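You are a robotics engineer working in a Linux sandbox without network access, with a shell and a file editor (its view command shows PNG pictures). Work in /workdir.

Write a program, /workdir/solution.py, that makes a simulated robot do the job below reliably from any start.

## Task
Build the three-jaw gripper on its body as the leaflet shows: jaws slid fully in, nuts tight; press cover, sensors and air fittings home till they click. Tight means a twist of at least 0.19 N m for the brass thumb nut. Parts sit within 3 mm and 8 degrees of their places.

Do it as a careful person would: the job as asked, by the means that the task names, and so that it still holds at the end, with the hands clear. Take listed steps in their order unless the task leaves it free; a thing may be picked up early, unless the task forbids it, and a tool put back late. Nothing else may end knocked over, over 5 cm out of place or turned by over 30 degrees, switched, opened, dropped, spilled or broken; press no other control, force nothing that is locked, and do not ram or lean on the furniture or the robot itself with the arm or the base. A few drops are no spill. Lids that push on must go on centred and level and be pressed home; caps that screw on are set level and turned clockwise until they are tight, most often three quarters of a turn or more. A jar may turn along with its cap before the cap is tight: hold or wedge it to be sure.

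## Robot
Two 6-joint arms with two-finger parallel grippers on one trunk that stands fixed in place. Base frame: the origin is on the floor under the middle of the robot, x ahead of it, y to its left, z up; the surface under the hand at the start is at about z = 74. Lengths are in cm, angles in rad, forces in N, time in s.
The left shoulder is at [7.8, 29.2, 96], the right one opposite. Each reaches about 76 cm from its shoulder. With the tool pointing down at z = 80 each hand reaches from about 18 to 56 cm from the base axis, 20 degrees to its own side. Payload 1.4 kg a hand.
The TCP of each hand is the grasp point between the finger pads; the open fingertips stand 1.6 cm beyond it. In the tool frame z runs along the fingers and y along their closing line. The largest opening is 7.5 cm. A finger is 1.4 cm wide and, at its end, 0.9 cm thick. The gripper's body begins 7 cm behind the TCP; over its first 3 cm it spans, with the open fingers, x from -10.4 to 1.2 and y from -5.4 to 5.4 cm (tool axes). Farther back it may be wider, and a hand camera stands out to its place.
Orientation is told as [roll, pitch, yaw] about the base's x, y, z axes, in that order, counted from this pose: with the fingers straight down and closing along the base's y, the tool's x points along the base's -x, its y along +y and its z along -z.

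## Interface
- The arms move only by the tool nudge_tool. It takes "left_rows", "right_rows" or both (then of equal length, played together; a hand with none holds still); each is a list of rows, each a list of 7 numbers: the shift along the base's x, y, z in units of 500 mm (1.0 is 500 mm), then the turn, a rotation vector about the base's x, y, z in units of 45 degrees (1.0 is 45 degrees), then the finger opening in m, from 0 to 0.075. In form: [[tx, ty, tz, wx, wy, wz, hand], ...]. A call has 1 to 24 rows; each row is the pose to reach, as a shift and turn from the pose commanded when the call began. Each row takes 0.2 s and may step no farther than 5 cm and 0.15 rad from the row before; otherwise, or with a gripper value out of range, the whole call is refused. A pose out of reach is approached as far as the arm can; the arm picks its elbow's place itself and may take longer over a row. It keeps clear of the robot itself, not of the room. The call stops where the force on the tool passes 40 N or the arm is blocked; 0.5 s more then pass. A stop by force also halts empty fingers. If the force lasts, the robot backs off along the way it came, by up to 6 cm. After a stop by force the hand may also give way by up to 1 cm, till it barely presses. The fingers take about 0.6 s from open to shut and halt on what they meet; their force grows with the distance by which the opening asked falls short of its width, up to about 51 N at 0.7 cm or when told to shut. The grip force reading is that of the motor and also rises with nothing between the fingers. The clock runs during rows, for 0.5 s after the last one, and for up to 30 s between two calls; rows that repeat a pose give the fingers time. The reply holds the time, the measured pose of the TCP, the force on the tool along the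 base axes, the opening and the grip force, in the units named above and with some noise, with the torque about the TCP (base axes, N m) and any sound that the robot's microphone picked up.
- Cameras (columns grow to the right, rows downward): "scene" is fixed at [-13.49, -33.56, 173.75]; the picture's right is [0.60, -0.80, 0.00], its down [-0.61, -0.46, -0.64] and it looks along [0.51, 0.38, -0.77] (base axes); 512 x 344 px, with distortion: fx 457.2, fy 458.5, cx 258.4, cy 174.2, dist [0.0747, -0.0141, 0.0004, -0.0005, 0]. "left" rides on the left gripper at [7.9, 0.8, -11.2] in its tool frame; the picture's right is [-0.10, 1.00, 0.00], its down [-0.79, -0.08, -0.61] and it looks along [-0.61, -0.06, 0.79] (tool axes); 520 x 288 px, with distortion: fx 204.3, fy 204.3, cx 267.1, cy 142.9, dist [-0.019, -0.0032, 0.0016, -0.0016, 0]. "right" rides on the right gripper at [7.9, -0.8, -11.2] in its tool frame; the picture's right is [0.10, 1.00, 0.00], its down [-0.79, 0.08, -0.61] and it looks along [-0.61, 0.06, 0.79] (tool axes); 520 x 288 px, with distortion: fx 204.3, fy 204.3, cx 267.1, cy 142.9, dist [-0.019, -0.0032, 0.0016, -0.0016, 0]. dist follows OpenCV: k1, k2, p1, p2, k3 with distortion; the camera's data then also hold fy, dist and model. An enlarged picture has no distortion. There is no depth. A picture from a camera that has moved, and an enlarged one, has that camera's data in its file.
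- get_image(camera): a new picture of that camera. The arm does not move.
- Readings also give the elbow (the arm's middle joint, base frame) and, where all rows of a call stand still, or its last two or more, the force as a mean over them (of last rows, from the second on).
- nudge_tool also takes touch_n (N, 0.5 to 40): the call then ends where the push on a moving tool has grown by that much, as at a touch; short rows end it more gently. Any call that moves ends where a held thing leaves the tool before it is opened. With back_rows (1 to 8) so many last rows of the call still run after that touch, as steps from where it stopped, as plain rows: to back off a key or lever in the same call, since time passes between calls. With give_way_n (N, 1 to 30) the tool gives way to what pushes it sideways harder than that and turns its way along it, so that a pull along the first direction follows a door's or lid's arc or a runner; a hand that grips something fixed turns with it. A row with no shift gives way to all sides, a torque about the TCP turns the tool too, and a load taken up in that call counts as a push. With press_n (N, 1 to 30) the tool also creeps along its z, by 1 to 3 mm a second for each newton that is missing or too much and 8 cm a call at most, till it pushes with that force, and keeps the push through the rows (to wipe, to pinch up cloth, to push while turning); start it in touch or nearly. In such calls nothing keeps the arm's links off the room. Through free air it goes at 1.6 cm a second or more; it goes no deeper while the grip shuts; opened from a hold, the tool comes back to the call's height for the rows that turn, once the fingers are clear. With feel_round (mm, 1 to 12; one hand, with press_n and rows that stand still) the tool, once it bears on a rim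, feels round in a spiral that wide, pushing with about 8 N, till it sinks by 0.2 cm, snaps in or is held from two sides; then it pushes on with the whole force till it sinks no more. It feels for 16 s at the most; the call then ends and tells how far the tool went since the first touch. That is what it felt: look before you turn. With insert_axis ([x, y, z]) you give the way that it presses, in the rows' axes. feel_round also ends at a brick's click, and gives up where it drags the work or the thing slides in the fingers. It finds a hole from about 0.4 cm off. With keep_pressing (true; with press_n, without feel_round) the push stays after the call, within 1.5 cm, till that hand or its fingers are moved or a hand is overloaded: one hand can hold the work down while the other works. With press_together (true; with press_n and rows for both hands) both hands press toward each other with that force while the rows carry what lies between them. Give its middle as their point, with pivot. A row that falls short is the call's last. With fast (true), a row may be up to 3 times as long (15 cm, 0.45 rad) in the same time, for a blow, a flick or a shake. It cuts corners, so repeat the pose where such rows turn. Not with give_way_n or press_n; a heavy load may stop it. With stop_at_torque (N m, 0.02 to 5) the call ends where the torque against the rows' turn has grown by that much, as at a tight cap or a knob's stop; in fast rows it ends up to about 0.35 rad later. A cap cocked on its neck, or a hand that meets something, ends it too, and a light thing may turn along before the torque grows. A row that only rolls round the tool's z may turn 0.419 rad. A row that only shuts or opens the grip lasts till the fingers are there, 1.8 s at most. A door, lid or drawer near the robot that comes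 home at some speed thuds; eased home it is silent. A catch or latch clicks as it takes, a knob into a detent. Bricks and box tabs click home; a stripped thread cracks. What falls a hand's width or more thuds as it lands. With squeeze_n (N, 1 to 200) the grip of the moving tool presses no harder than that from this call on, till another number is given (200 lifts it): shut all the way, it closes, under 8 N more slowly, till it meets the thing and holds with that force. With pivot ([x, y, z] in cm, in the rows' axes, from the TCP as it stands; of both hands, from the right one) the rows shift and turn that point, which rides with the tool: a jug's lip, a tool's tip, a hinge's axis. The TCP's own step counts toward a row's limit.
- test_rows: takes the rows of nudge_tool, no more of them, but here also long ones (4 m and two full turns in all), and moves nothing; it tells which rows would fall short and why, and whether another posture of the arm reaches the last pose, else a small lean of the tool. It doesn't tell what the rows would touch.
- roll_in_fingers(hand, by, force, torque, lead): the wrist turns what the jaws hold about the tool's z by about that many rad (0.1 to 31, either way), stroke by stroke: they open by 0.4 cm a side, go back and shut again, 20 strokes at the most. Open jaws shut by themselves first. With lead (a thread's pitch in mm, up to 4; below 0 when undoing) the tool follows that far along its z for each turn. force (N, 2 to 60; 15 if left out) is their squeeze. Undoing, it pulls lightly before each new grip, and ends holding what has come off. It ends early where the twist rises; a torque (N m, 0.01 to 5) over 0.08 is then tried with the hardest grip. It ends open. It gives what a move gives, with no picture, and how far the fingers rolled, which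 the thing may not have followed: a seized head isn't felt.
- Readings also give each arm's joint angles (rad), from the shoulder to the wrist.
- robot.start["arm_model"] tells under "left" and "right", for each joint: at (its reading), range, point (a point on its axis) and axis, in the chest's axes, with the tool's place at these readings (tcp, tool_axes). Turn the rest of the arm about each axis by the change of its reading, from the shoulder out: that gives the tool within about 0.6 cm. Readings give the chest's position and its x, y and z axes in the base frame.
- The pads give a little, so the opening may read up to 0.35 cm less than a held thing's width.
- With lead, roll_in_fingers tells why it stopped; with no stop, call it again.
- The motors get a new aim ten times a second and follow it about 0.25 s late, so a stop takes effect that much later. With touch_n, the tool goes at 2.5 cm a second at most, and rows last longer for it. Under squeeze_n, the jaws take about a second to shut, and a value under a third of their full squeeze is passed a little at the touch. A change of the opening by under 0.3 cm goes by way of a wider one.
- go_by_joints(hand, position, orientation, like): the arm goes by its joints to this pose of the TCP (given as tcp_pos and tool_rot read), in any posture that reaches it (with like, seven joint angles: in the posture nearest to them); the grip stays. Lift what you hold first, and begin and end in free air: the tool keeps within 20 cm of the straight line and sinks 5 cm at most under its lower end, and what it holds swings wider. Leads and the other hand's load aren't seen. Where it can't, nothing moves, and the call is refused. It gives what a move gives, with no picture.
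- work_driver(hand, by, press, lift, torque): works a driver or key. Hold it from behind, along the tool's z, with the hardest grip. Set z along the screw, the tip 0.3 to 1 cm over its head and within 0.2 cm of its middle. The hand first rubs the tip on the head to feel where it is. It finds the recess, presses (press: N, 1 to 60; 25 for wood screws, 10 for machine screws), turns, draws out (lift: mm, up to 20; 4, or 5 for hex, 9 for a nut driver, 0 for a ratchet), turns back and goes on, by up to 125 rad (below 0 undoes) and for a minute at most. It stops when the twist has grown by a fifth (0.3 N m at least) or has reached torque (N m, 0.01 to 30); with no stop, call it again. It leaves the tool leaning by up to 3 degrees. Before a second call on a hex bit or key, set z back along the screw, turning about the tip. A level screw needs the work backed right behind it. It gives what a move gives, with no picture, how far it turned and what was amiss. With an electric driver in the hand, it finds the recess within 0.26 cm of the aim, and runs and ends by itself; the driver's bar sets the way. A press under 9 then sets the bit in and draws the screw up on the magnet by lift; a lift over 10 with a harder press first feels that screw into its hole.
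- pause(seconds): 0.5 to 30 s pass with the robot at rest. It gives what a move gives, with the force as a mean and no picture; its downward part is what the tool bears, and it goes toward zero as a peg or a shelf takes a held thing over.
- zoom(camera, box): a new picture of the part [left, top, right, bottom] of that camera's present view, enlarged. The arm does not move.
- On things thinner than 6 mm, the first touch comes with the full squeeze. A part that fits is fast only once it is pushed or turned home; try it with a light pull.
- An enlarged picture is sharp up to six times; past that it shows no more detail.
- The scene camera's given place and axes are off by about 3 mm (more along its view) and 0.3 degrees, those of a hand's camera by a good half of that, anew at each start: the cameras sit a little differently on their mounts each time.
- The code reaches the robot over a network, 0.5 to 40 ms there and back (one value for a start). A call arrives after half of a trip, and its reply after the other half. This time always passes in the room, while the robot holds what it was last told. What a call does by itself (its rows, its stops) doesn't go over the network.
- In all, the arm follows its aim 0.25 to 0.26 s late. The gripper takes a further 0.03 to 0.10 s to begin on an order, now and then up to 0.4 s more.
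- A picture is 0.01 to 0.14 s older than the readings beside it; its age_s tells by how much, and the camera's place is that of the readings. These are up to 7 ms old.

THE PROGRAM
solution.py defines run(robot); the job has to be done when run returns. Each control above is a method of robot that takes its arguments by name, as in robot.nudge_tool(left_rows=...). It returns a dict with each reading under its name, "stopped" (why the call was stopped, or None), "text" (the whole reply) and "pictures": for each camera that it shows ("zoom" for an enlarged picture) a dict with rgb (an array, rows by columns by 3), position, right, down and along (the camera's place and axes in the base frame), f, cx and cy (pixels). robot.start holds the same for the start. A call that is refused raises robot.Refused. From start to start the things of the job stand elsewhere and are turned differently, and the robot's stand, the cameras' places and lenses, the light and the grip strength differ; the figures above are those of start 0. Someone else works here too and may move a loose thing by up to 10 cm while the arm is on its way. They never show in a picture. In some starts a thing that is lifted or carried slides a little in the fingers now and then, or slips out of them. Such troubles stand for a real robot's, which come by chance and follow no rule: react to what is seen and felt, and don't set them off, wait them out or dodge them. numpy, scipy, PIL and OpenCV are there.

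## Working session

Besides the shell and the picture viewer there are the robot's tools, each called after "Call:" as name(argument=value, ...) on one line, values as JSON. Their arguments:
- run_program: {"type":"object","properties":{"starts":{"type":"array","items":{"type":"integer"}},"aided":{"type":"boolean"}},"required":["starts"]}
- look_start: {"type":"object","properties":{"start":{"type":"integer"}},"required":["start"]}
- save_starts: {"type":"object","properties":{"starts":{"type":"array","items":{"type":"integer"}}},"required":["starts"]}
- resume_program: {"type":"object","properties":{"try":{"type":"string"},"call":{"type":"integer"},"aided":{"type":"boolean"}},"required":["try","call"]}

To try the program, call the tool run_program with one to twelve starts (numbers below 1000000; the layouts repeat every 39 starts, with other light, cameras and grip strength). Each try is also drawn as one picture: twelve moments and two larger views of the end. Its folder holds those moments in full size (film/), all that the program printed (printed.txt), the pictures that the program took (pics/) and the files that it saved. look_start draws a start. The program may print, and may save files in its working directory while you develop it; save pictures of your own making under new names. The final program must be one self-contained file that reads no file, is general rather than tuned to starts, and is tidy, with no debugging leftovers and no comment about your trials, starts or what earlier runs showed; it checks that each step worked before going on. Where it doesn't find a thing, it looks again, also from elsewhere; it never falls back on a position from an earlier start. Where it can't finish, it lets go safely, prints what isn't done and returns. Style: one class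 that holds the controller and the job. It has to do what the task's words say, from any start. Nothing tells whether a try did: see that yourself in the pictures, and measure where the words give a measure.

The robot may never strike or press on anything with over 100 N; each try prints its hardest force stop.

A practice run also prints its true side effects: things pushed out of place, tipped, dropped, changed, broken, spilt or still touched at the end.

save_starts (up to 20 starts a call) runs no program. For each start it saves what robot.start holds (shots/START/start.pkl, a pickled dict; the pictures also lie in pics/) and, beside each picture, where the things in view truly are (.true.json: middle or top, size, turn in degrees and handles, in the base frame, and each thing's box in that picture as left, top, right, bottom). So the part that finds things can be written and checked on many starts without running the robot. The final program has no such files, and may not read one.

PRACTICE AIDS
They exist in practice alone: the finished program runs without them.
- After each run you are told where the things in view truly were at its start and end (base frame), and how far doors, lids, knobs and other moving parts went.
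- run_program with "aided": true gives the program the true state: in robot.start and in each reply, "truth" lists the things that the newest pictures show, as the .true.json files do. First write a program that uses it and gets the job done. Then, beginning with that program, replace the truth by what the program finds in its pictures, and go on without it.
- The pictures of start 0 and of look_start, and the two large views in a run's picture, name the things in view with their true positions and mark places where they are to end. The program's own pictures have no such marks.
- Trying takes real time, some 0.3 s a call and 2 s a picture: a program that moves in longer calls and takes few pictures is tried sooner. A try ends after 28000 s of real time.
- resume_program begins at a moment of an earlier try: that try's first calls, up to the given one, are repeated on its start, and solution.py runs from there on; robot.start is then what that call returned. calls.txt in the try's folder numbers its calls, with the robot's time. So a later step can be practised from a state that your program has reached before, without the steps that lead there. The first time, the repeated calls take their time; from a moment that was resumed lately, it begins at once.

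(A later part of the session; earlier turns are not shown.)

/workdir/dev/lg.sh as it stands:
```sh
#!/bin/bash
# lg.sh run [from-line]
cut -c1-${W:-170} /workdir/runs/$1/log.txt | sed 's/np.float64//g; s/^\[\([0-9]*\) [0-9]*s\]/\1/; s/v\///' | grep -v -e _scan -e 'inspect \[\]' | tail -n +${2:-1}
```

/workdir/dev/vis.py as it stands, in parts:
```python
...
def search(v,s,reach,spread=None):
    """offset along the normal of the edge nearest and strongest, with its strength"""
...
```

Call:
run_program(starts=[132,134,135,136,137,139,140,141,142,145,146,147])

```text
start 132: the program ran to its end; ended at 1774 s after 1186 calls; force stops 0; side effects: none; picture: runs/043_start132/film.png
truly, at the start (base frame, cm): red buffer ring middle [57.8, 44.5, 74.6], turned -161.0 degrees; steel piston middle [52.5, 53.6, 75.7], turned -178.0 degrees; dark steel jaw middle [32.6, 21.2, 76.9], turned -107.0 degrees; blue stepped block middle [37.9, 22.8, 75.1], turned 100.0 degrees; green grip sleeve middle [46.8, 21.2, 75.1], turned 5.0 degrees; dark steel jaw middle [43.0, 41.4, 76.9], turned 71.0 degrees; blue stepped block middle [31.1, 50.7, 75.1], turned 133.0 degrees; green grip sleeve middle [44.9, -26.0, 75.1], turned 105.0 degrees; dark steel jaw middle [52.7, 31.7, 76.9], turned 164.0 degrees; blue stepped block middle [49.7, 47.2, 75.1], turned -119.0 degrees; green grip sleeve middle [31.7, -33.1, 75.1], turned 97.0 degrees; black round cover middle [26.1, 16.1, 74.7], turned -158.0 degrees; brass thumb nut middle [26.1, 4.8, 74.7], turned 131.0 degrees; brass thumb nut middle [44.0, -4.9, 74.7], turned 105.0 degrees; brass thumb nut middle [27.6, -14.9, 74.7], turned -49.0 degrees; orange sensor middle [55.9, 1.1, 76.7], turned 91.0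 degrees
truly, at the end (base frame, cm): dark steel jaw middle [47.2, 10.0, 81.1], turned -1.0 degrees; blue stepped block middle [48.4, 10.0, 80.8], turned 0.0 degrees; green grip sleeve middle [42.0, 13.4, 82.2], turned -41.0 degrees; blue stepped block middle [41.8, 13.9, 80.8], turned 119.0 degrees; green grip sleeve middle [42.0, 6.6, 82.2], turned -127.0 degrees; dark steel jaw middle [42.3, 7.1, 81.1], turned -121.0 degrees; blue stepped block middle [41.7, 6.1, 80.8], turned -121.0 degrees; green grip sleeve middle [47.9, 10.0, 82.2], turned 71.0 degrees; black round cover middle [44.0, 10.0, 80.4], turned -55.0 degrees; brass thumb nut middle [42.0, 6.6, 84.0], turned -174.0 degrees; brass thumb nut middle [47.9, 10.0, 84.0], turned 100.0 degrees; brass thumb nut middle [42.0, 13.4, 84.0], turned -46.0 degrees; orange sensor middle [36.0, 13.9, 78.6], turned 145.0 degrees; blue air fitting middle [36.0, 11.3, 77.9], turned 23.0 degrees
The gripper is built.
real 3851 cpu 287

start 134: the program ran to its end; ended at 1804 s after 1200 calls; force stops 0; side effects: none; picture: runs/043_start134/film.png
truly, at the start (base frame, cm): red buffer ring middle [33.9, 41.3, 74.6], turned -39.0 degrees; steel piston middle [42.1, 15.7, 75.7], turned 19.0 degrees; dark steel jaw middle [30.5, 19.8, 76.9], turned -47.0 degrees; blue stepped block middle [49.2, 22.3, 75.1], turned -84.0 degrees; green grip sleeve middle [28.2, -39.4, 75.1], turned -112.0 degrees; dark steel jaw middle [19.9, 20.6, 76.9], turned -44.0 degrees; blue stepped block middle [40.1, 42.2, 75.1], turned 104.0 degrees; green grip sleeve middle [34.3, -32.8, 75.1], turned 45.0 degrees; dark steel jaw middle [23.3, -2.1, 76.9], turned 109.0 degrees; blue stepped block middle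 [35.9, 32.7, 75.1], turned 40.0 degrees; green grip sleeve middle [23.9, -15.3, 75.1], turned -174.0 degrees; black round cover middle [42.7, 28.5, 74.7], turned 163.0 degrees; brass thumb nut middle [28.6, -29.8, 74.7], turned 125.0 degrees; brass thumb nut middle [32.0, -23.8, 74.7], turned -86.0 degrees; brass thumb nut middle [51.9, -7.0, 74.7], turned 125.0 degrees; orange sensor middle [33.8, -10.7, 76.7], turned -134.0 degrees
truly, at the end (base frame, cm): blue stepped block middle [43.4, 0.0, 80.8], turned -1.0 degrees; green grip sleeve middle [42.9, 0.0, 82.2], turned 27.0 degrees; dark steel jaw middle [42.2, 0.0, 81.1], turned -1.0 degrees; blue stepped block middle [36.7, 3.8, 80.8], turned 120.0 degrees; green grip sleeve middle [37.0, -3.5, 82.2], turned -161.0 degrees; dark steel jaw middle [37.4, -2.8, 81.1], turned -121.0 degrees; blue stepped block middle [36.7, -3.9, 80.8], turned -121.0 degrees; green grip sleeve middle [37.0, 3.4, 82.2], turned -140.0 degrees; black round cover middle [38.9, 0.0, 80.4], turned 101.0 degrees; brass thumb nut middle [42.9, 0.0, 84.0], turned -145.0 degrees; brass thumb nut middle [37.0, -3.4, 84.0], turned 6.0 degrees; brass thumb nut middle [37.0, 3.4, 84.0], turned 114.0 degrees; orange sensor middle [30.9, 3.9, 78.6], turned -21.0 degrees; orange sensor middle [31.0, -3.9, 78.6], turned -7.0 degrees
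The gripper is built.
real 4167 cpu 294

start 135: the program ran to its end; ended at 2073 s after 1395 calls; force stops 0; side effects: none; picture: runs/043_start135/film.png
truly, at the start (base frame, cm): red buffer ring middle [34.1, -0.9, 74.6], turned 173.0 degrees; steel piston middle [40.5, 28.5, 75.7], turned 22.0 degrees; dark steel jaw middle [55.9, 11.9, 76.9], turned -157.0 degrees; blue stepped block middle [49.4, 13.1, 75.1], turned 51.0 degrees; green grip sleeve middle [49.8, -37.3, 75.1], turned 94.0 degrees; dark steel jaw middle [41.9, 22.6, 76.9], turned 173.0 degrees; blue stepped block middle [59.1, 32.3, 75.1], turned -90.0 degrees; green grip sleeve middle [43.0, -39.7, 75.1], turned 43.0 degrees; dark steel jaw middle [58.1, 21.5, 76.9], turned 34.0 degrees; blue stepped block middle [38.5, 36.2, 75.1], turned -110.0 degrees; green grip sleeve middle [32.8, -21.9, 75.1], turned 151.0 degrees; black round cover middle [47.0, -21.9, 74.7], turned 108.0 degrees; brass thumb nut middle [65.3, -1.8, 74.7], turned -125.0 degrees; brass thumb nut middle [62.6, -28.0, 74.7], turned -133.0 degrees; brass thumb nut middle [66.1, -19.6, 74.7], turned -120.0 degrees; orange sensor middle [66.5, -9.3, 76.7], turned -4.0 degrees
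truly, at the end (base frame, cm): blue stepped block middle [53.3, -5.0, 80.8], turned 0.0 degrees; green grip sleeve middle [47.0, -8.4, 82.2], turned 147.0 degrees; dark steel jaw middle [47.4, -2.2, 81.1], turned 119.0 degrees; green grip sleeve middle [52.9, -5.0, 82.2], turned 148.0 degrees; dark steel jaw middle [52.2, -5.0, 81.1], turned -1.0 degrees; blue stepped block middle [46.8, -1.1, 80.8], turned 119.0 degrees; green grip sleeve middle [47.1, -1.6, 82.2], turned -74.0 degrees; black round cover middle [48.9, -5.0, 80.4], turned 68.0 degrees; brass thumb nut middle [52.9, -5.0, 84.0], turned -139.0 degrees; brass thumb nut middle [47.0, -8.5, 84.0], turned -129.0 degrees; brass thumb nut middle [47.0, -1.6, 84.0], turned -131.0 degrees; orange sensor middle [40.9, -1.1, 78.6], turned 86.0 degrees
Trouble: the left hand does not get to its place.
The gripper is built.
real 4213 cpu 297

start 136: the program ran to its end; ended at 1853 s after 1284 calls; force stops 0; side effects: none; picture: runs/043_start136/film.png
truly, at the start (base frame, cm): red buffer ring middle [30.4, -0.1, 74.6], turned -7.0 degrees; steel piston middle [51.6, 41.6, 75.7], turned 44.0 degrees; dark steel jaw middle [43.5, 23.9, 76.9], turned -68.0 degrees; blue stepped block middle [35.4, 25.4, 75.1], turned -132.0 degrees; green grip sleeve middle [59.5, 12.2, 75.1], turned -64.0 degrees; dark steel jaw middle [24.2, 48.6, 76.9], turned 97.0 degrees; blue stepped block middle [34.7, 50.5, 75.1], turned -89.0 degrees; green grip sleeve middle [30.6, 10.0, 75.1], turned 158.0 degrees; dark steel jaw middle [31.4, 35.9, 76.9], turned 13.0 degrees; blue stepped block middle [39.6, 31.6, 75.1], turned -39.0 degrees; green grip sleeve middle [25.0, -30.0, 75.1], turned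 -122.0 degrees; black round cover middle [58.5, 19.9, 74.7], turned -131.0 degrees; brass thumb nut middle [35.1, -11.6, 74.7], turned -149.0 degrees; brass thumb nut middle [43.8, -13.1, 74.7], turned -146.0 degrees; brass thumb nut middle [26.0, -21.2, 74.7], turned 23.0 degrees; orange sensor middle [58.9, -10.0, 76.7], turned 64.0 degrees
truly, at the end (base frame, cm): dark steel jaw middle [42.4, 12.8, 81.1], turned 119.0 degrees; blue stepped block middle [41.7, 6.2, 80.8], turned -121.0 degrees; green grip sleeve middle [47.9, 10.0, 82.2], turned -59.0 degrees; blue stepped block middle [41.8, 13.8, 80.8], turned 120.0 degrees; green grip sleeve middle [42.0, 13.4, 82.2], turned -174.0 degrees; dark steel jaw middle [42.3, 7.1, 81.1], turned -121.0 degrees; blue stepped block middle [48.4, 10.0, 80.8], turned 0.0 degrees; green grip sleeve middle [42.0, 6.6, 82.2], turned 24.0 degrees; black round cover middle [44.0, 10.0, 80.4], turned -3.0 degrees; brass thumb nut middle [42.0, 13.4, 84.0], turned -164.0 degrees; brass thumb nut middle [42.0, 6.6, 84.0], turned 39.0 degrees; orange sensor middle [36.0, 13.9, 78.6], turned 134.0 degrees; orange sensor middle [36.0, 6.1, 78.6], turned 16.0 degrees; blue air fitting middle [36.0, 11.3, 77.9], turned -53.0 degrees; blue air fitting middle [36.0, 8.7, 77.9], turned 144.0 degrees
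Trouble: the jaw has slipped out of the fingers.
Trouble: the left arm was stopped: stopped in row 1 (left hand): the held thing left the tool; the commanded pose is now the measured one.
The gripper is built.
real 4120 cpu 309

start 137: the program ran to its end; ended at 2060 s after 1394 calls; force stops 0; side effects: none; picture: runs/043_start137/film.png
truly, at the start (base frame, cm): red buffer ring middle [32.8, 26.8, 74.6], turned 70.0 degrees; steel piston middle [62.3, 19.5, 75.7], turned -56.0 degrees; dark steel jaw middle [51.1, 33.0, 76.9], turned -16.0 degrees; blue stepped block middle [38.3, 37.5, 75.1], turned -33.0 degrees; green grip sleeve middle [44.4, -11.9, 75.1], turned 94.0 degrees; dark steel jaw middle [32.7, 41.3, 76.9], turned 168.0 degrees; blue stepped block middle [30.5, 10.0, 75.1], turned 50.0 degrees; green grip sleeve middle [30.5, 4.5, 75.1], turned -43.0 degrees; dark steel jaw middle [60.6, 34.6, 76.9], turned 168.0 degrees; blue stepped block middle [58.5, 28.6, 75.1], turned -1.0 degrees; green grip sleeve middle [39.8, -8.1, 75.1], turned 121.0 degrees; black round cover middle [62.9, 44.5, 74.7], turned -50.0 degrees; brass thumb nut middle [29.7, -14.8, 74.7], turned -172.0 degrees; brass thumb nut middle [61.6, 1.3, 74.7], turned 5.0 degrees; brass thumb nut middle [40.9, -18.4, 74.7], turned -27.0 degrees; orange sensor middle [50.6, -21.8, 76.7], turned -64.0 degrees
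truly, at the end (base frame, cm): dark steel jaw middle [47.3, 7.1, 81.1], turned -120.0 degrees; blue stepped block middle [46.8, 13.8, 80.8], turned 120.0 degrees; green grip sleeve middle [52.9, 10.0, 82.2], turned 123.0 degrees; blue stepped block middle [46.7, 6.1, 80.8], turned -120.0 degrees; green grip sleeve middle [47.0, 13.4, 82.2], turned 18.0 degrees; dark steel jaw middle [52.2, 10.0, 81.1], turned 0.0 degrees; blue stepped block middle [53.4, 10.0, 80.8], turned 1.0 degrees; green grip sleeve middle [46.9, 6.6, 82.2], turned 128.0 degrees; black round cover middle [49.0, 9.9, 80.4], turned -114.0 degrees; brass thumb nut middle [47.1, 13.4, 84.0], turned -162.0 degrees; brass thumb nut middle [52.9, 10.0, 84.0], turned 9.0 degrees; brass thumb nut middle [47.0, 6.5, 84.0], turned -99.0 degrees; orange sensor middle [41.0, 6.1, 78.6], turned 18.0 degrees; orange sensor middle [41.0, 13.9, 78.6], turned -172.0 degrees; blue air fitting middle [41.0, 8.7, 77.9], turned 23.0 degrees; blue air fitting middle [41.0, 11.3, 77.9], turned -30.0 degrees
Trouble: the jaw does not enter its slot.
The gripper is built.
real 4351 cpu 315

start 139: the program ran to its end; ended at 1863 s after 1253 calls; force stops 0; side effects: none; picture: runs/043_start139/film.png
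truly, at the start (base frame, cm): red buffer ring middle [33.1, 46.2, 74.6], turned -172.0 degrees; steel piston middle [24.9, 5.1, 75.7], turned 105.0 degrees; dark steel jaw middle [51.3, 36.3, 76.9], turned -55.0 degrees; blue stepped block middle [51.9, 9.1, 75.1], turned 136.0 degrees; green grip sleeve middle [27.4, -28.8, 75.1], turned 108.0 degrees; dark steel jaw middle [25.7, 14.6, 76.9], turned 138.0 degrees; blue stepped block middle [23.0, 26.1, 75.1], turned 76.0 degrees; green grip sleeve middle [35.4, -32.9, 75.1], turned -173.0 degrees; dark steel jaw middle [46.6, 28.9, 76.9], turned -148.0 degrees; blue stepped block middle [40.0, 37.0, 75.1], turned -93.0 degrees; green grip sleeve middle [21.5, -25.7, 75.1], turned 65.0 degrees; black round cover middle [33.7, 20.2, 74.7], turned -79.0 degrees; brass thumb nut middle [24.5, -2.3, 74.7], turned -75.0 degrees; brass thumb nut middle [35.6, -18.9, 74.7], turned -154.0 degrees; brass thumb nut middle [27.8, -19.3, 74.7], turned 133.0 degrees; orange sensor middle [49.5, 1.7, 76.7], turned 74.0 degrees
truly, at the end (base frame, cm): blue stepped block middle [36.7, 1.2, 80.8], turned -121.0 degrees; dark steel jaw middle [42.2, 5.0, 81.1], turned -1.0 degrees; blue stepped block middle [43.4, 5.0, 80.8], turned 0.0 degrees; green grip sleeve middle [37.0, 1.6, 82.2], turned -21.0 degrees; dark steel jaw middle [37.4, 2.1, 81.1], turned -120.0 degrees; blue stepped block middle [36.8, 8.9, 80.8], turned 119.0 degrees; green grip sleeve middle [42.9, 5.0, 82.2], turned -142.0 degrees; black round cover middle [39.0, 5.0, 80.4], turned -156.0 degrees; brass thumb nut middle [37.0, 8.5, 84.0], turned -63.0 degrees; brass thumb nut middle [37.0, 1.6, 84.0], turned -52.0 degrees; brass thumb nut middle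 [42.9, 5.0, 84.0], turned 149.0 degrees; orange sensor middle [31.0, 8.9, 78.6], turned 103.0 degrees; orange sensor middle [31.0, 1.1, 78.6], turned -39.0 degrees; blue air fitting middle [31.0, 6.3, 77.9], turned -60.0 degrees; blue air fitting middle [31.0, 3.7, 77.9], turned -90.0 degrees
The gripper is built.
real 3939 cpu 297

start 140: the program ran to its end; ended at 2263 s after 1548 calls; force stops 0; side effects: none; picture: runs/043_start140/film.png
truly, at the start (base frame, cm): red buffer ring middle [35.4, 41.2, 74.6], turned -112.0 degrees; steel piston middle [37.2, 22.9, 75.7], turned -134.0 degrees; dark steel jaw middle [46.4, 43.1, 76.9], turned -131.0 degrees; blue stepped block middle [29.7, 3.3, 75.1], turned -33.0 degrees; green grip sleeve middle [31.4, -4.1, 75.1], turned -107.0 degrees; dark steel jaw middle [25.7, 35.9, 76.9], turned -136.0 degrees; blue stepped block middle [47.0, 24.0, 75.1], turned -58.0 degrees; green grip sleeve middle [37.0, -19.3, 75.1], turned 17.0 degrees; dark steel jaw middle [49.2, 36.3, 76.9], turned -43.0 degrees; blue stepped block middle [31.3, 29.8, 75.1], turned 101.0 degrees; green grip sleeve middle [42.0, -28.7, 75.1], turned 146.0 degrees; black round cover middle [57.6, -5.3, 74.7], turned 166.0 degrees; brass thumb nut middle [58.9, 16.1, 74.7], turned 124.0 degrees; brass thumb nut middle [36.1, -31.4, 74.7], turned -63.0 degrees; brass thumb nut middle [66.0, -18.7, 74.7], turned -154.0 degrees; orange sensor middle [44.2, 16.3, 76.7], turned 134.0 degrees
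truly, at the end (base frame, cm): dark steel jaw middle [42.4, 7.8, 81.1], turned 119.0 degrees; blue stepped block middle [41.7, 1.1, 80.8], turned -122.0 degrees; green grip sleeve middle [42.0, 8.4, 82.2], turned -123.0 degrees; dark steel jaw middle [47.2, 5.0, 81.1], turned 1.0 degrees; blue stepped block middle [48.5, 5.0, 80.8], turned 0.0 degrees; green grip sleeve middle [48.0, 5.0, 82.2], turned 91.0 degrees; dark steel jaw middle [42.3, 2.1, 81.1], turned -121.0 degrees; blue stepped block middle [41.8, 8.9, 80.8], turned 121.0 degrees; green grip sleeve middle [42.0, 1.5, 82.2], turned -70.0 degrees; black round cover middle [43.9, 5.0, 80.4], turned -174.0 degrees; brass thumb nut middle [42.0, 8.4, 84.0], turned 90.0 degrees; brass thumb nut middle [42.0, 1.5, 84.0], turned -122.0 degrees; brass thumb nut middle [47.9, 5.0, 84.0], turned -139.0 degrees; orange sensor middle [36.0, 1.1, 78.7], turned 99.0 degrees; orange sensor middle [36.0, 8.9, 78.6], turned 77.0 degrees; blue air fitting middle [36.0, 6.3, 77.9], turned 91.0 degrees
Trouble: the fingers did not close on the piston.
The gripper is built.
real 4778 cpu 377

start 141: the program ran to its end; ended at 1911 s after 1281 calls; force stops 0; side effects: none; picture: runs/043_start141/film.png
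truly, at the start (base frame, cm): red buffer ring middle [49.9, -4.0, 74.6], turned 116.0 degrees; steel piston middle [20.6, -9.3, 75.7], turned -13.0 degrees; dark steel jaw middle [37.3, 39.2, 76.9], turned -97.0 degrees; blue stepped block middle [27.0, 10.0, 75.1], turned 134.0 degrees; green grip sleeve middle [19.3, 7.5, 75.1], turned -11.0 degrees; dark steel jaw middle [40.9, 23.5, 76.9], turned 122.0 degrees; blue stepped block middle [26.5, 40.4, 75.1], turned 57.0 degrees; green grip sleeve middle [21.9, -27.1, 75.1], turned -82.0 degrees; dark steel jaw middle [50.9, 20.1, 76.9], turned -17.0 degrees; blue stepped block middle [28.0, 21.7, 75.1], turned -63.0 degrees; green grip sleeve middle [25.7, -15.4, 75.1], turned -96.0 degrees; black round cover middle [35.5, 12.2, 74.7], turned -157.0 degrees; brass thumb nut middle [32.9, -22.1, 74.7], turned -16.0 degrees; brass thumb nut middle [49.4, -10.0, 74.7], turned 4.0 degrees; brass thumb nut middle [55.0, -31.4, 74.7], turned -106.0 degrees; orange sensor middle [27.5, -24.0, 76.7], turned 42.0 degrees
truly, at the end (base frame, cm): dark steel jaw middle [42.2, -5.0, 81.1], turned -1.0 degrees; blue stepped block middle [43.4, -5.0, 80.8], turned -1.0 degrees; green grip sleeve middle [42.9, -5.1, 82.2], turned 175.0 degrees; dark steel jaw middle [37.4, -2.2, 81.1], turned 119.0 degrees; blue stepped block middle [36.8, -1.2, 80.8], turned 121.0 degrees; green grip sleeve middle [37.0, -8.4, 82.2], turned 90.0 degrees; dark steel jaw middle [37.3, -7.9, 81.1], turned -121.0 degrees; blue stepped block middle [36.7, -8.9, 80.8], turned -121.0 degrees; green grip sleeve middle [37.0, -1.6, 82.2], turned -75.0 degrees; black round cover middle [39.0, -5.0, 80.4], turned 150.0 degrees; brass thumb nut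 middle [42.9, -5.0, 84.0], turned -14.0 degrees; brass thumb nut middle [37.0, -8.5, 84.0], turned 1.0 degrees; brass thumb nut middle [37.0, -1.6, 84.0], turned -96.0 degrees; orange sensor middle [31.0, -8.9, 78.6], turned 14.0 degrees; orange sensor middle [31.0, -1.1, 78.6], turned 137.0 degrees; blue air fitting middle [31.0, -3.7, 77.9], turned 72.0 degrees
Trouble: the jaw does not enter its slot.
The gripper is built.
real 4040 cpu 291

start 142: the program ran to its end; ended at 1968 s after 1343 calls; force stops 0; side effects: none; picture: runs/043_start142/film.png
truly, at the start (base frame, cm): red buffer ring middle [41.1, 32.9, 74.6], turned -95.0 degrees; steel piston middle [49.3, -19.3, 75.7], turned 146.0 degrees; dark steel jaw middle [43.9, 40.2, 76.9], turned 92.0 degrees; blue stepped block middle [63.0, 34.4, 75.1], turned -75.0 degrees; green grip sleeve middle [33.0, -35.0, 75.1], turned 163.0 degrees; dark steel jaw middle [48.8, 10.4, 76.9], turned -6.0 degrees; blue stepped block middle [32.2, 25.3, 75.1], turned 95.0 degrees; green grip sleeve middle [62.1, -21.0, 75.1], turned 62.0 degrees; dark steel jaw middle [59.1, 16.3, 76.9], turned -129.0 degrees; blue stepped block middle [38.2, 11.9, 75.1], turned 8.0 degrees; green grip sleeve middle [59.3, -14.7, 75.1], turned -37.0 degrees; black round cover middle [60.1, 7.8, 74.7], turned 57.0 degrees; brass thumb nut middle [33.9, 5.0, 74.7], turned -157.0 degrees; brass thumb nut middle [42.7, -25.2, 74.7], turned 176.0 degrees; brass thumb nut middle [42.1, -34.3, 74.7], turned -78.0 degrees; orange sensor middle [40.7, -17.9, 76.7], turned 27.0 degrees
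truly, at the end (base frame, cm): dark steel jaw middle [47.4, -2.2, 81.1], turned 119.0 degrees; blue stepped block middle [46.7, -8.9, 80.8], turned -120.0 degrees; green grip sleeve middle [47.0, -8.4, 82.2], turned 140.0 degrees; dark steel jaw middle [52.2, -5.0, 81.1], turned -1.0 degrees; blue stepped block middle [46.8, -1.1, 80.8], turned 120.0 degrees; green grip sleeve middle [47.0, -1.6, 82.2], turned 112.0 degrees; dark steel jaw middle [47.3, -7.9, 81.1], turned -121.0 degrees; blue stepped block middle [53.4, -5.0, 80.8], turned -2.0 degrees; green grip sleeve middle [52.9, -5.0, 82.2], turned -47.0 degrees; black round cover middle [48.9, -5.0, 80.4], turned -1.0 degrees; brass thumb nut middle [47.0, -8.5, 84.0], turned 152.0 degrees; brass thumb nut middle [47.0, -1.6, 84.0], turned -135.0 degrees; brass thumb nut middle [52.9, -5.0, 84.0], turned 8.0 degrees; orange sensor middle [41.0, -1.1, 78.6], turned 15.0 degrees; orange sensor middle [41.0, -8.9, 78.6], turned 44.0 degrees; blue air fitting middle [41.0, -6.3, 77.9], turned 109.0 degrees
The gripper is built.
real 4158 cpu 299

start 145: the program ran to its end; ended at 1896 s after 1270 calls; force stops 0; side effects: none; picture: runs/043_start145/film.png
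truly, at the start (base frame, cm): red buffer ring middle [39.9, 31.9, 74.6], turned 165.0 degrees; steel piston middle [39.6, -4.8, 75.7], turned -136.0 degrees; dark steel jaw middle [34.7, 44.7, 76.9], turned -138.0 degrees; blue stepped block middle [33.4, 36.8, 75.1], turned -173.0 degrees; green grip sleeve middle [27.3, -16.7, 75.1], turned 57.0 degrees; dark steel jaw middle [35.7, 54.8, 76.9], turned -8.0 degrees; blue stepped block middle [46.4, 27.2, 75.1], turned 37.0 degrees; green grip sleeve middle [59.3, -16.0, 75.1], turned -142.0 degrees; dark steel jaw middle [55.0, 5.4, 76.9], turned 144.0 degrees; blue stepped block middle [60.5, 42.6, 75.1], turned 152.0 degrees; green grip sleeve middle [39.5, -10.8, 75.1], turned 83.0 degrees; black round cover middle [31.7, 21.4, 74.7], turned 148.0 degrees; brass thumb nut middle [32.0, -20.3, 74.7], turned 66.0 degrees; brass thumb nut middle [48.5, -0.2, 74.7], turned 74.0 degrees; brass thumb nut middle [54.9, -5.5, 74.7], turned 100.0 degrees; orange sensor middle [57.5, -24.3, 76.7], turned 106.0 degrees
truly, at the end (base frame, cm): dark steel jaw middle [42.3, 7.1, 81.1], turned -121.0 degrees; blue stepped block middle [48.4, 10.0, 80.8], turned -2.0 degrees; green grip sleeve middle [47.9, 10.0, 82.2], turned -121.0 degrees; dark steel jaw middle [47.2, 10.0, 81.1], turned -1.0 degrees; blue stepped block middle [41.7, 6.1, 80.8], turned -121.0 degrees; green grip sleeve middle [41.9, 6.6, 82.2], turned 28.0 degrees; black round cover middle [44.0, 9.9, 80.4], turned 69.0 degrees; brass thumb nut middle [42.0, 6.5, 84.0], turned 22.0 degrees; brass thumb nut middle [42.0, 13.4, 84.0], turned 76.0 degrees; brass thumb nut middle [47.9, 10.0, 84.0], turned 104.0 degrees; orange sensor middle [35.9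, 13.9, 78.6], turned -178.0 degrees; orange sensor middle [36.0, 6.1, 78.6], turned 16.0 degrees; blue air fitting middle [36.0, 8.7, 77.9], turned 11.0 degrees; blue air fitting middle [36.0, 11.3, 77.9], turned 48.0 degrees
Trouble: the jaw does not enter its slot.
The gripper is built.
real 4394 cpu 296

start 146: the program ran to its end; ended at 1788 s after 1221 calls; force stops 0; side effects: none; picture: runs/043_start146/film.png
truly, at the start (base frame, cm): red buffer ring middle [33.5, 25.1, 74.6], turned 151.0 degrees; steel piston middle [61.5, 31.2, 75.7], turned 164.0 degrees; dark steel jaw middle [47.5, 9.6, 76.9], turned 98.0 degrees; blue stepped block middle [21.3, 24.6, 75.1], turned -91.0 degrees; green grip sleeve middle [53.4, -11.2, 75.1], turned 165.0 degrees; dark steel jaw middle [29.8, 6.2, 76.9], turned 50.0 degrees; blue stepped block middle [57.6, 20.2, 75.1], turned 63.0 degrees; green grip sleeve middle [35.9, -43.6, 75.1], turned -148.0 degrees; dark steel jaw middle [48.7, -0.8, 76.9], turned -59.0 degrees; blue stepped block middle [22.9, 17.7, 75.1], turned -101.0 degrees; green grip sleeve middle [40.0, -26.2, 75.1], turned -14.0 degrees; black round cover middle [40.8, 13.3, 74.7], turned -21.0 degrees; brass thumb nut middle [33.4, -18.2, 74.7], turned -133.0 degrees; brass thumb nut middle [51.5, -15.3, 74.7], turned -86.0 degrees; brass thumb nut middle [23.7, 4.2, 74.7], turned 55.0 degrees; orange sensor middle [23.9, -8.5, 76.7], turned 76.0 degrees
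truly, at the end (base frame, cm): dark steel jaw middle [37.3, -2.2, 81.1], turned 119.0 degrees; blue stepped block middle [36.8, -1.1, 80.8], turned 119.0 degrees; green grip sleeve middle [42.9, -5.0, 82.2], turned 142.0 degrees; dark steel jaw middle [42.2, -5.0, 81.1], turned -1.0 degrees; blue stepped block middle [43.4, -5.0, 80.8], turned -2.0 degrees; green grip sleeve middle [37.0, -8.5, 82.2], turned 23.0 degrees; dark steel jaw middle [37.3, -7.9, 81.1], turned -121.0 degrees; blue stepped block middle [36.7, -8.9, 80.8], turned -121.0 degrees; green grip sleeve middle [37.0, -1.6, 82.2], turned -6.0 degrees; black round cover middle [39.0, -5.0, 80.4], turned -77.0 degrees; brass thumb nut middle [42.9, -5.0, 84.0], turned -65.0 degrees; brass thumb nut middle [37.0, -1.6, 84.0], turned -123.0 degrees; brass thumb nut middle [37.0, -8.5, 84.0], turned -41.0 degrees; orange sensor middle [31.0, -8.9, 78.6], turned 80.0 degrees; blue air fitting middle [31.0, -3.7, 77.9], turned -158.0 degrees; blue air fitting middle [31.0, -6.3, 77.9], turned -1.0 degrees
Trouble: the fitting is no longer where it was.
The gripper is built.
real 4161 cpu 301

start 147: the program ran to its end; ended at 1886 s after 1296 calls; force stops 0; side effects: none; picture: runs/043_start147/film.png
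truly, at the start (base frame, cm): red buffer ring middle [29.0, -25.7, 74.6], turned 18.0 degrees; steel piston middle [52.6, -6.2, 75.7], turned 124.0 degrees; dark steel jaw middle [37.8, 4.2, 76.9], turned 28.0 degrees; blue stepped block middle [40.1, 23.6, 75.1], turned -29.0 degrees; green grip sleeve middle [50.3, -47.9, 75.1], turned -143.0 degrees; dark steel jaw middle [37.1, 17.6, 76.9], turned 51.0 degrees; blue stepped block middle [29.5, 24.5, 75.1], turned 0.0 degrees; dark steel jaw middle [31.3, 7.5, 76.9], turned -74.0 degrees; blue stepped block middle [24.2, 16.5, 75.1], turned 155.0 degrees; black round cover middle [45.5, 3.4, 74.7], turned -64.0 degrees; brass thumb nut middle [57.1, -36.5, 74.7], turned 33.0 degrees; brass thumb nut middle [34.9, -24.2, 74.7], turned -125.0 degrees; brass thumb nut middle [55.2, -14.8, 74.7], turned -157.0 degrees; orange sensor middle [41.0, -21.3, 76.7], turned -47.0 degrees; orange sensor middle [26.0, -32.4, 76.7], turned 175.0 degrees; blue air fitting middle [22.0, -32.6, 76.0], turned 47.0 degrees
truly, at the end (base frame, cm): dark steel jaw middle [42.3, -10.0, 81.1], turned -1.0 degrees; blue stepped block middle [36.8, -13.8, 80.8], turned -119.0 degrees; green grip sleeve middle [37.0, -6.6, 82.2], turned -37.0 degrees; dark steel jaw middle [37.4, -12.8, 81.1], turned -121.0 degrees; blue stepped block middle [36.8, -6.1, 80.8], turned 120.0 degrees; green grip sleeve middle [37.0, -13.4, 82.2], turned 34.0 degrees; dark steel jaw middle [37.4, -7.1, 81.1], turned 119.0 degrees; blue stepped block middle [43.4, -10.0, 80.8], turned -2.0 degrees; green grip sleeve middle [43.0, -10.0, 82.2], turned 105.0 degrees; black round cover middle [39.0, -10.0, 80.4], turned -89.0 degrees; brass thumb nut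 middle [37.0, -13.4, 84.0], turned -24.0 degrees; brass thumb nut middle [37.0, -6.6, 84.0], turned 109.0 degrees; brass thumb nut middle [43.0, -10.0, 84.0], turned -154.0 degrees; orange sensor middle [31.0, -6.1, 78.6], turned 144.0 degrees; orange sensor middle [31.0, -13.9, 78.6], turned -81.0 degrees; blue air fitting middle [31.0, -11.3, 77.9], turned 131.0 degrees
The gripper is built.
real 4427 cpu 282
```

```bash
cd /workdir; python3 dev/sum.py 043 | cut -c1-170; cat dev/sum.py; W=150 dev/lg.sh 043_start140 | sed -n '/STEP DONE fitting/,$p' | grep -E 'press|HEARD|done|probe' | head -40
```

```text
== 043_start132 [1184 1769s] S
   ring:153 piston:193 jaw:334 cover:373 block:516 sleeve:639 nut:1593 fitting:1669 sensor:1751 nut:1769
== 043_start134 [1198 1798s] S
   ring:150 piston:187 jaw:325 cover:358 block:532 sleeve:662 nut:1619 fitting:1690 sensor:1779 nut:1798
== 043_start135 [1393 2067s] S
   ring:198 piston:245 jaw:402 cover:445 block:610 sleeve:722 nut:1882 fitting:1959 sensor:2052 nut:2067
   [1144 1717s] TROUBLE the left hand does not get to its place
== 043_start136 [1282 1847s] S
   ring:158 piston:194 jaw:387 cover:427 block:558 sleeve:674 nut:1679 fitting:1756 sensor:1830 nut:1847
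   [282 342s] TROUBLE the jaw has slipped out of the fingers
   [283 343s] TROUBLE in recovery the left arm was stopped: stopped in row 1 (left hand): the held thing left the tool; the commanded pose is now the mea
== 043_start137 [1392 2056s] S
   ring:150 piston:184 jaw:458 cover:498 block:728 sleeve:835 nut:1844 fitting:1919 sensor:1996 nut:2056
   [314 398s] TROUBLE the jaw does not enter its slot
== 043_start139 [1251 1857s] S
   ring:191 piston:224 jaw:418 cover:459 block:624 sleeve:747 nut:1688 fitting:1768 sensor:1838 nut:1857
== 043_start140 [1546 2257s] S
   ring:154 piston:208 jaw:356 cover:401 block:612 sleeve:728 nut:2044 fitting:2120 sensor:2201 nut:2257
   [158 168s] TROUBLE the fingers did not close on the piston
== 043_start141 [1279 1906s] S
   ring:150 piston:189 jaw:466 cover:504 block:664 sleeve:803 nut:1742 fitting:1820 sensor:1894 nut:1906
   [310 400s] TROUBLE the jaw does not enter its slot
== 043_start142 [1341 1963s] S
   ring:146 piston:185 jaw:418 cover:462 block:625 sleeve:730 nut:1804 fitting:1882 sensor:1951 nut:1963
== 043_start145 [1268 1891s] S
   ring:157 piston:192 jaw:470 cover:508 block:667 sleeve:783 nut:1715 fitting:1796 sensor:1872 nut:1891
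   [312 407s] TROUBLE the jaw does not enter its slot
== 043_start146 [1219 1783s] S
   ring:142 piston:178 jaw:383 cover:425 block:567 sleeve:680 nut:1603 fitting:1690 sensor:1765 nut:1783
   [1071 1615s] TROUBLE the fitting is no longer where it was
== 043_start147 [1294 1880s] S
   ring:158 piston:193 jaw:337 cover:383 block:667 sleeve:789 nut:1719 fitting:1787 sensor:1870 nut:1880
import sys,glob,re
# sum.py runprefix : one compact block per run
for d in sorted(glob.glob(f'/workdir/runs/{sys.argv[1]}*')):
    L=open(d+'/log.txt').read().splitlines(); print('==',d.split('/')[-1],L[-1][:14])
    print('  ',' '.join(re.sub(r'\[\d+ (\d+)s\] STEP DONE (\w+)',r'\2:\1',l) for l in L if 'STEP DONE' in l))
    T=[l[:150] for l in L if 'TROUBLE' in l or ('HEARD' in l and 'snap' not in l)]
    for l in T[:int(sys.argv[2]) if len(sys.argv)>2 else 10]: print('  ',l)
    if len(T)>10: print('   ..',len(T))
1467 probe [-0.015 -0.01  -1.025]
1468 press 7 [-0.056  0.011 -0.052]
1469 HEARD snap
1469 press 10 [-0.076  0.02  -0.102]
1473 569_done sensor 0.738 [-0.007 -0.117  0.026 -0.019 -0.005 -0.   ]
1500 probe [ 0.092  0.08  -1.223]
1501 press 7 [ 0.051  0.04  -0.033]
1502 press 10 [ 0.073  0.045 -0.108]
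1503 HEARD snap
1503 press 14 [ 0.066  0.067 -0.601]
1507 581_done sensor 0.644 [ 0.019  0.008  0.052 -0.     0.008  0.   ]
1510 584_done nut 0.813 [-0.025 -0.113  0.088 -0.023  0.014  0.   ]
1513 587_done nut 0.751 [ 0.095  0.059  0.196  0.019 -0.017 -0.   ]
1528 595_done nut 0.742 [ 0.093  0.053  0.123  0.031 -0.003 -0.   ]
1531 598_done nut 0.91 [-0.055  0.039 -0.041  0.022  0.014  0.   ]
1546 606_done nut 0.84 [-0.058  0.011 -0.     0.013  0.008 -0.   ]
```

View /workdir/runs/043_start140/film.png

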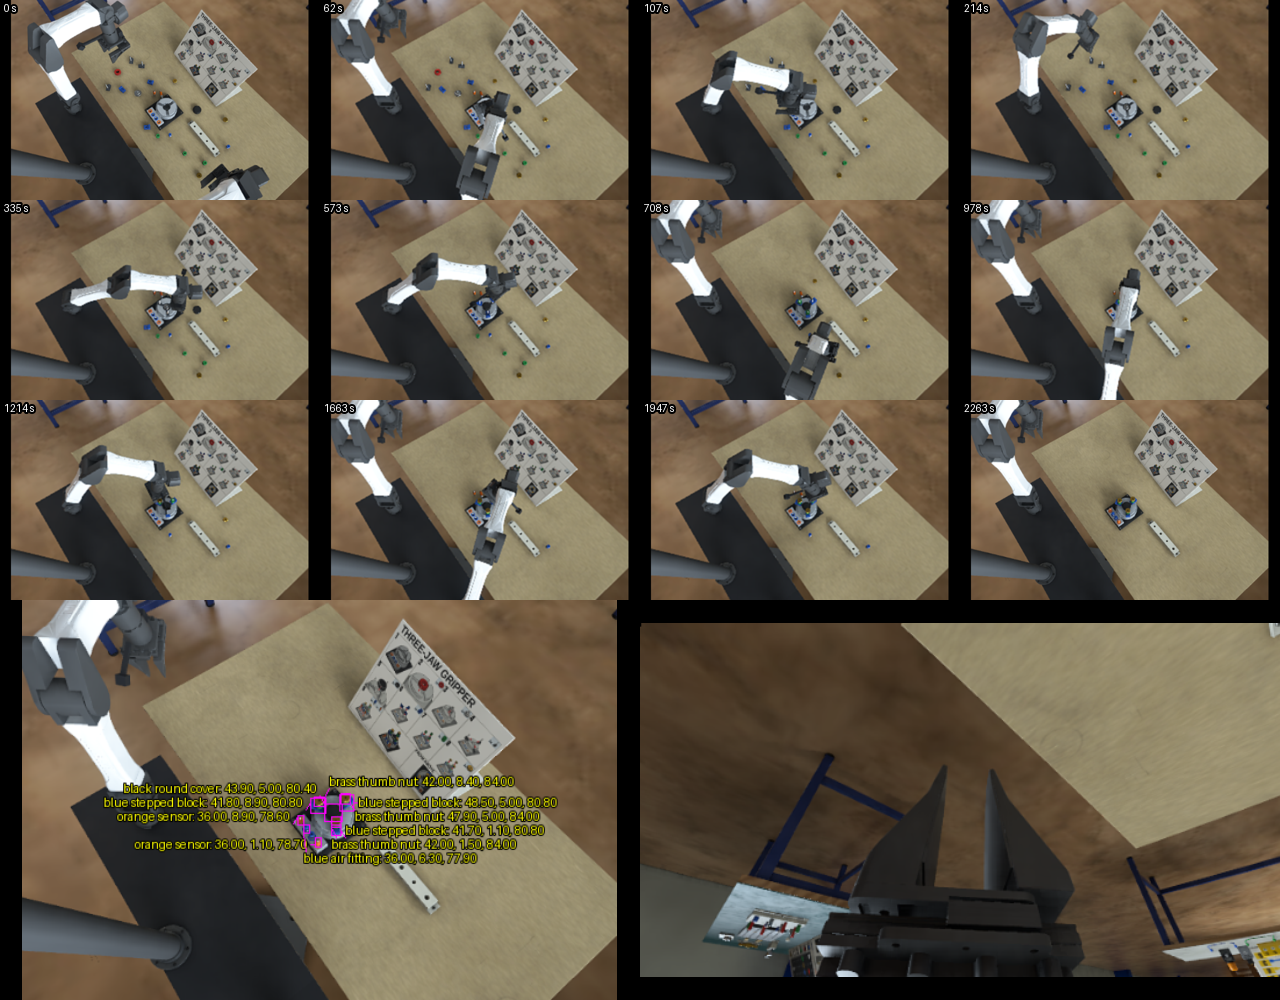

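```bash
cd /workdir && for r in 137 141 145; do echo "== $r"; W=130 dev/lg.sh 043_start$r | sed -n '/STEP DONE piston/,/TROUBLE/p' | tac | sed '/plan jaw/q' | tac | grep -vE 'inspect|reach|scan|_body|between' | cut -c1-125 | head -48; done
```

```text
== 137
243 plan jaw ((2.928661086574161), 'left', array([59.794, 34.749, 74.073]), array([52.935, 10.152, 78.274]))
258 gripped jaw left 0.42 0.6 pitch 48.902
260 119_held 0.766 0.765 [ 0.104 -0.034 -0.034 -0.001  0.001 -0.016] [-0.078 -0.034  1.416]
260 bring 0.534 [52.935 10.152 78.274]
264 120_held 0.739 0.755 [ 0.161  0.001 -0.054 -0.001 -0.004  0.006] [-0.143 -0.033  1.573]
267 122_held 0.73 0.759 [-0.029 -0.004  0.008 -0.001 -0.001 -0.006] [-0.13  -0.037  1.545]
270 land 3.554 [ 3.604  0.242 -0.323] -0.288
271 hop -0.288 [ 3.602 -0.205 -0.204]
272 shove (-4, 0, -2.5) [ 3.21  -0.175 -0.271] [0.004 0.011 0.005]
273 shove (-5, 0, -2) [ 3.163 -0.185 -0.268] [0.011 0.007 0.003]
274 shove (-5, 0, -2) [ 3.163 -0.21  -0.249] [-0.026 -0.003  0.002]
275 shove (-5, 0, -2) [ 3.152 -0.146 -0.251] [ 0.058 -0.002  0.003]
276 shove (-5, 0, -2) [ 3.191 -0.184 -0.189] [-0.054 -0.007  0.001]
280 124_held 0.724 0.741 [ 0.078  0.004 -0.022 -0.    -0.001 -0.003] [-0.165 -0.034  1.618]
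283 126_held 0.726 0.726 [-0.116 -0.002  0.037 -0.001 -0.002 -0.002] [-0.116 -0.035  1.507]
286 land 3.573 [ 3.579  0.276 -0.268] -0.223
287 hop -0.223 [ 3.568 -0.216 -0.187]
288 shove (-4, 0, -2.5) [ 3.228 -0.203 -0.254] [-0.002  0.01   0.005]
289 shove (-5, 0, -2) [ 3.177 -0.238 -0.242] [0.012 0.004 0.004]
290 shove (-5, 0, -2) [ 3.198 -0.249 -0.233] [-0.028 -0.002  0.005]
291 shove (-5, 0, -2) [ 3.176 -0.146 -0.234] [ 0.058 -0.001  0.005]
292 shove (-5, 0, -2) [ 3.188 -0.22  -0.187] [-0.052 -0.004  0.001]
296 128_held 0.756 0.745 [-0.028 -0.058  0.011 -0.    -0.001  0.004] [-0.106 -0.094  1.479]
299 130_held 0.736 0.741 [ 0.067  0.059 -0.023 -0.     0.    -0.01 ] [-0.133 -0.034  1.545]
302 land 3.539 [ 3.599  0.324 -0.304] -0.265
303 hop -0.165 [ 3.55  -0.006 -0.208]
304 hop -0.165 [ 3.629 -0.141 -0.2  ]
305 shove (-4, 0, -2.5) [ 3.21  -0.104 -0.294] [0.001 0.016 0.004]
306 shove (-5, 0, -2) [ 3.175 -0.108 -0.289] [0.015 0.003 0.003]
307 shove (-5, 0, -2) [ 3.192 -0.131 -0.267] [-0.027 -0.003  0.001]
308 shove (-5, 0, -2) [ 3.14  -0.065 -0.266] [0.055 0.001 0.007]
309 shove (-5, 0, -2) [ 3.207 -0.109 -0.235] [-0.06  -0.006  0.003]
314 TROUBLE the jaw does not enter its slot
== 141
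230 plan jaw ((1.9240582694335573), 'left', array([37.351, 38.746, 73.635]), array([42.705, -5.087, 78.274]))
245 gripped jaw left 0.47 0.6 pitch 25.109
247 102_held 0.402 0.373 [-0.044 -0.022 -0.258 -0.002 -0.    -0.043] [ 0.125 -0.022  1.26 ]
248 103_held 0.41 0.4 [-0.055 -0.023 -0.25  -0.001 -0.002 -0.039] [ 0.131 -0.023  1.249]
249 104_held 0.419 0.417 [ 0.045  0.01  -0.301 -0.    -0.    -0.053] [0.063 0.01  1.338]
249 bring 0.437 [42.705 -5.087 78.274]
252 105_held 0.454 0.451 [ 0.012  0.017  0.017  0.    -0.001  0.005] [0.045 0.027 1.328]
253 106_held 0.455 0.458 [ 0.011  0.002 -0.002 -0.    -0.001  0.005] [0.053 0.011 1.344]
254 107_held 0.466 0.467 [-0.018  0.007  0.024  0.    -0.001  0.011] [0.068 0.016 1.308]
257 109_held 0.47 0.467 [-0.002 -0.023 -0.013 -0.    -0.    -0.004] [ 0.076 -0.007  1.319]
258 110_held 0.506 0.511 [-0.003 -0.015 -0.008 -0.    -0.001 -0.001] [0.075 0.001 1.314]
261 land 3.1 [ 2.662  0.206 -0.313] -0.147
262 shove (-4, 0, -2.5) [ 2.453  0.31  -0.307] [-0.     0.007  0.002]
263 112_held 0.711 0.719 [-0.407  0.063 -0.105 -0.002  0.002 -0.   ] [0.488 0.064 1.237]
264 push [ 2.308  0.554 -0.217] [ 0.009 -0.041  0.018]
265 push [ 2.325  0.557 -0.27 ] [ 0.01  -0.04   0.018]
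266 push [ 2.328  0.569 -0.256] [ 0.013 -0.041  0.019]
267 push [ 2.33   0.551 -0.231] [ 0.011 -0.042  0.019]
268 push [ 2.333  0.559 -0.217] [ 0.01  -0.042  0.017]
269 push [ 2.325  0.557 -0.225] [ 0.01  -0.043  0.018]
270 push [ 2.336  0.556 -0.175] [ 0.01  -0.043  0.018]
271 push [ 2.331  0.551 -0.164] [ 0.008 -0.042  0.017]
277 113_held 0.569 0.531 [-0.311  0.008  0.263  0.001  0.001 -0.004] [0.658 0.073 0.867]
280 115_held 0.57 0.58 [-0.04  -0.003  0.035  0.001 -0.001  0.003] [0.679 0.07  0.819]
283 land 3.135 [ 3.035  0.343 -1.059] -0.289
287 117_held 0.614 0.605 [ 0.039  0.003 -0.033 -0.001 -0.     0.006] [0.658 0.073 0.865]
290 119_held 0.642 0.64 [ 0.303 -0.013 -0.252  0.001  0.001 -0.004] [0.491 0.06  1.223]
293 land 3.1 [ 2.361  0.23  -0.347] -0.169
294 shove (-4, 0, -2.5) [ 2.108  0.318 -0.372] [-0.001  0.007 -0.001]
295 121_held 0.741 0.738 [ 0.02   0.003 -0.022  0.001  0.    -0.   ] [0.482 0.062 1.251]
296 push [ 2.275  0.233 -0.266] [-0.005 -0.045  0.014]
297 push [ 2.289  0.251 -0.304] [-0.003 -0.043  0.012]
298 push [ 2.279  0.25  -0.273] [-0.003 -0.043  0.012]
299 push [ 2.279  0.23  -0.274] [-0.003 -0.043  0.012]
300 push [ 2.262  0.24  -0.17 ] [ 0.    -0.043  0.014]
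301 push [ 2.273  0.259 -0.106] [ 0.003 -0.043  0.015]
302 push [ 2.278  0.254 -0.097] [ 0.004 -0.044  0.014]
303 push [ 2.268  0.254 -0.07 ] [ 0.002 -0.044  0.014]
310 TROUBLE the jaw does not enter its slot
== 145
242 plan jaw ((1.6349231404125248), 'left', array([54.839,  5.697, 73.607]), array([47.975, 10.049, 78.274]))
255 gripped jaw left 0.42 0.6 pitch 34.718
257 117_held 0.752 0.76 [-0.086 -0.046  0.054 -0.003 -0.003  0.001] [-0.03  -0.046  0.989]
257 bring 0.558 [47.975 10.049 78.274]
261 118_held 0.83 0.833 [ 0.218  0.004 -0.103 -0.002 -0.    -0.034] [-0.152 -0.042  1.197]
264 120_held 0.84 0.824 [-0.046  0.009  0.025 -0.002 -0.     0.   ] [-0.128 -0.033  1.151]
267 land 3.473 [ 3.499  0.207 -0.307] -0.245
268 hop -0.245 [ 3.526 -0.183 -0.219]
269 shove (-4, 0, -2.5) [ 3.13  -0.136 -0.254] [0.003 0.009 0.001]
270 shove (-5, 0, -2) [ 3.085 -0.148 -0.251] [0.019 0.005 0.003]
271 shove (-5, 0, -2) [ 3.095 -0.157 -0.235] [-0.025 -0.003  0.001]
272 shove (-5, 0, -2) [ 3.095 -0.034 -0.209] [ 0.06  -0.001  0.003]
273 shove (-5, 0, -2) [ 3.075 -0.11  -0.2  ] [-0.056 -0.003  0.006]
277 122_held 0.854 0.84 [-0.001  0.005  0.002 -0.002 -0.002 -0.006] [-0.128 -0.028  1.149]
280 124_held 0.848 0.828 [ 0.033 -0.001 -0.019 -0.002  0.003 -0.006] [-0.144 -0.029  1.183]
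283 land 3.474 [ 3.519  0.316 -0.304] -0.242
284 hop -0.242 [ 3.576 -0.131 -0.201]
285 hop -0.242 [ 3.575 -0.163 -0.208]
286 shove (-4, 0, -2.5) [ 3.145 -0.093 -0.244] [0.006 0.012 0.004]
287 shove (-5, 0, -2) [ 3.077 -0.097 -0.206] [0.021 0.001 0.004]
288 shove (-5, 0, -2) [ 3.097 -0.139 -0.192] [-0.027 -0.003  0.007]
289 shove (-5, 0, -2) [ 3.093 -0.057 -0.217] [ 0.054 -0.001  0.   ]
290 shove (-5, 0, -2) [ 3.13  -0.087 -0.169] [-0.054 -0.004  0.004]
294 126_held 0.83 0.825 [-0.02   0.004  0.013 -0.001  0.    -0.002] [-0.135 -0.025  1.161]
297 128_held 0.849 0.836 [ 0.008  0.001 -0.005 -0.001  0.    -0.   ] [-0.139 -0.024  1.17 ]
300 land 3.479 [ 3.511  0.29  -0.283] -0.22
301 hop -0.12 [ 3.597  0.075 -0.19 ]
302 hop -0.12 [ 3.625 -0.05  -0.188]
303 shove (-4, 0, -2.5) [ 3.172  0.051 -0.218] [0.006 0.017 0.004]
304 shove (-5, 0, -2) [ 3.076  0.026 -0.216] [0.016 0.005 0.005]
305 shove (-5, 0, -2) [ 3.091  0.008 -0.2  ] [-0.03  -0.001  0.007]
306 shove (-5, 0, -2) [ 3.103  0.178 -0.157] [0.059 0.003 0.003]
307 shove (-5, 0, -2) [ 3.116  0.141 -0.168] [-0.056 -0.003  0.004]
312 TROUBLE the jaw does not enter its slot
```

```bash
cd /workdir && python3 - <<'E'
import glob,re
for d in sorted(glob.glob('runs/043_*')):
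    L=open(d+'/log.txt').read().splitlines(); cur=[]; out=[]
    for l in L+['stroke']:
        if 'stroke' in l and cur: out.append(cur[-7:]); cur=[]
        m=re.search(r'twist (\d+) (\S+) (\S+)',l)
        if m: cur.append(float(m.group(3)))
    print(d[-3:],' | '.join(' '.join('%.2f'%x for x in c) for c in out))
E
```

```text
132 0.15 0.20 0.28 0.34 0.44 | 0.17 0.23 0.26 0.44 0.43 | 0.14 0.22 0.25 0.29 0.34 0.37
134 0.22 0.33 0.23 0.39 0.42 | 0.22 0.27 0.40 0.43 | 0.24 0.26 0.30 0.35 0.55
135 0.16 0.27 0.28 0.38 0.44 | 0.19 0.31 0.27 0.34 0.49 0.57 | 0.10 0.10 | 0.12 0.12 0.29 0.43 0.49
136 0.20 0.22 0.28 0.39 0.56 | 0.16 0.20 0.28 0.35 0.36 | 0.17 0.14 0.27 0.36 0.33 0.40
137 0.10 0.26 0.44 0.36 0.34 | 0.18 0.23 0.30 0.34 0.42 | 0.17 0.20 0.28 0.38 0.33
139 0.11 0.17 0.29 0.31 0.45 | 0.15 0.30 0.27 0.35 0.45 0.41 | 0.16 0.24 0.30 0.39 0.26 0.34
140 0.22 0.25 0.42 0.46 | 0.14 0.19 0.28 0.35 0.46 0.40 | 0.17 0.12 0.26 0.22 0.35 0.36 0.51
141 0.15 0.26 0.29 0.35 0.34 | 0.17 0.33 0.22 0.30 0.38 0.38 | 0.11 0.28 0.25 0.34 0.47 0.35
142 0.19 0.18 0.31 0.44 0.45 | 0.30 0.31 0.38 | 0.09 0.14 0.17 0.19 0.28 0.32 0.37
145 0.22 0.30 0.37 0.43 | 0.19 0.16 0.25 0.28 0.32 0.33 | 0.22 0.22 0.18 0.27 0.36 0.38 0.40
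146 0.19 0.24 0.42 0.40 | 0.14 0.16 0.29 0.37 0.50 | 0.17 0.23 0.30 0.31 0.37
147 0.19 0.19 0.35 0.34 0.27 0.26 0.36 | 0.20 0.19 0.27 0.37 0.31 0.28 | 0.21 0.14 0.21 0.31 0.35 0.34
```

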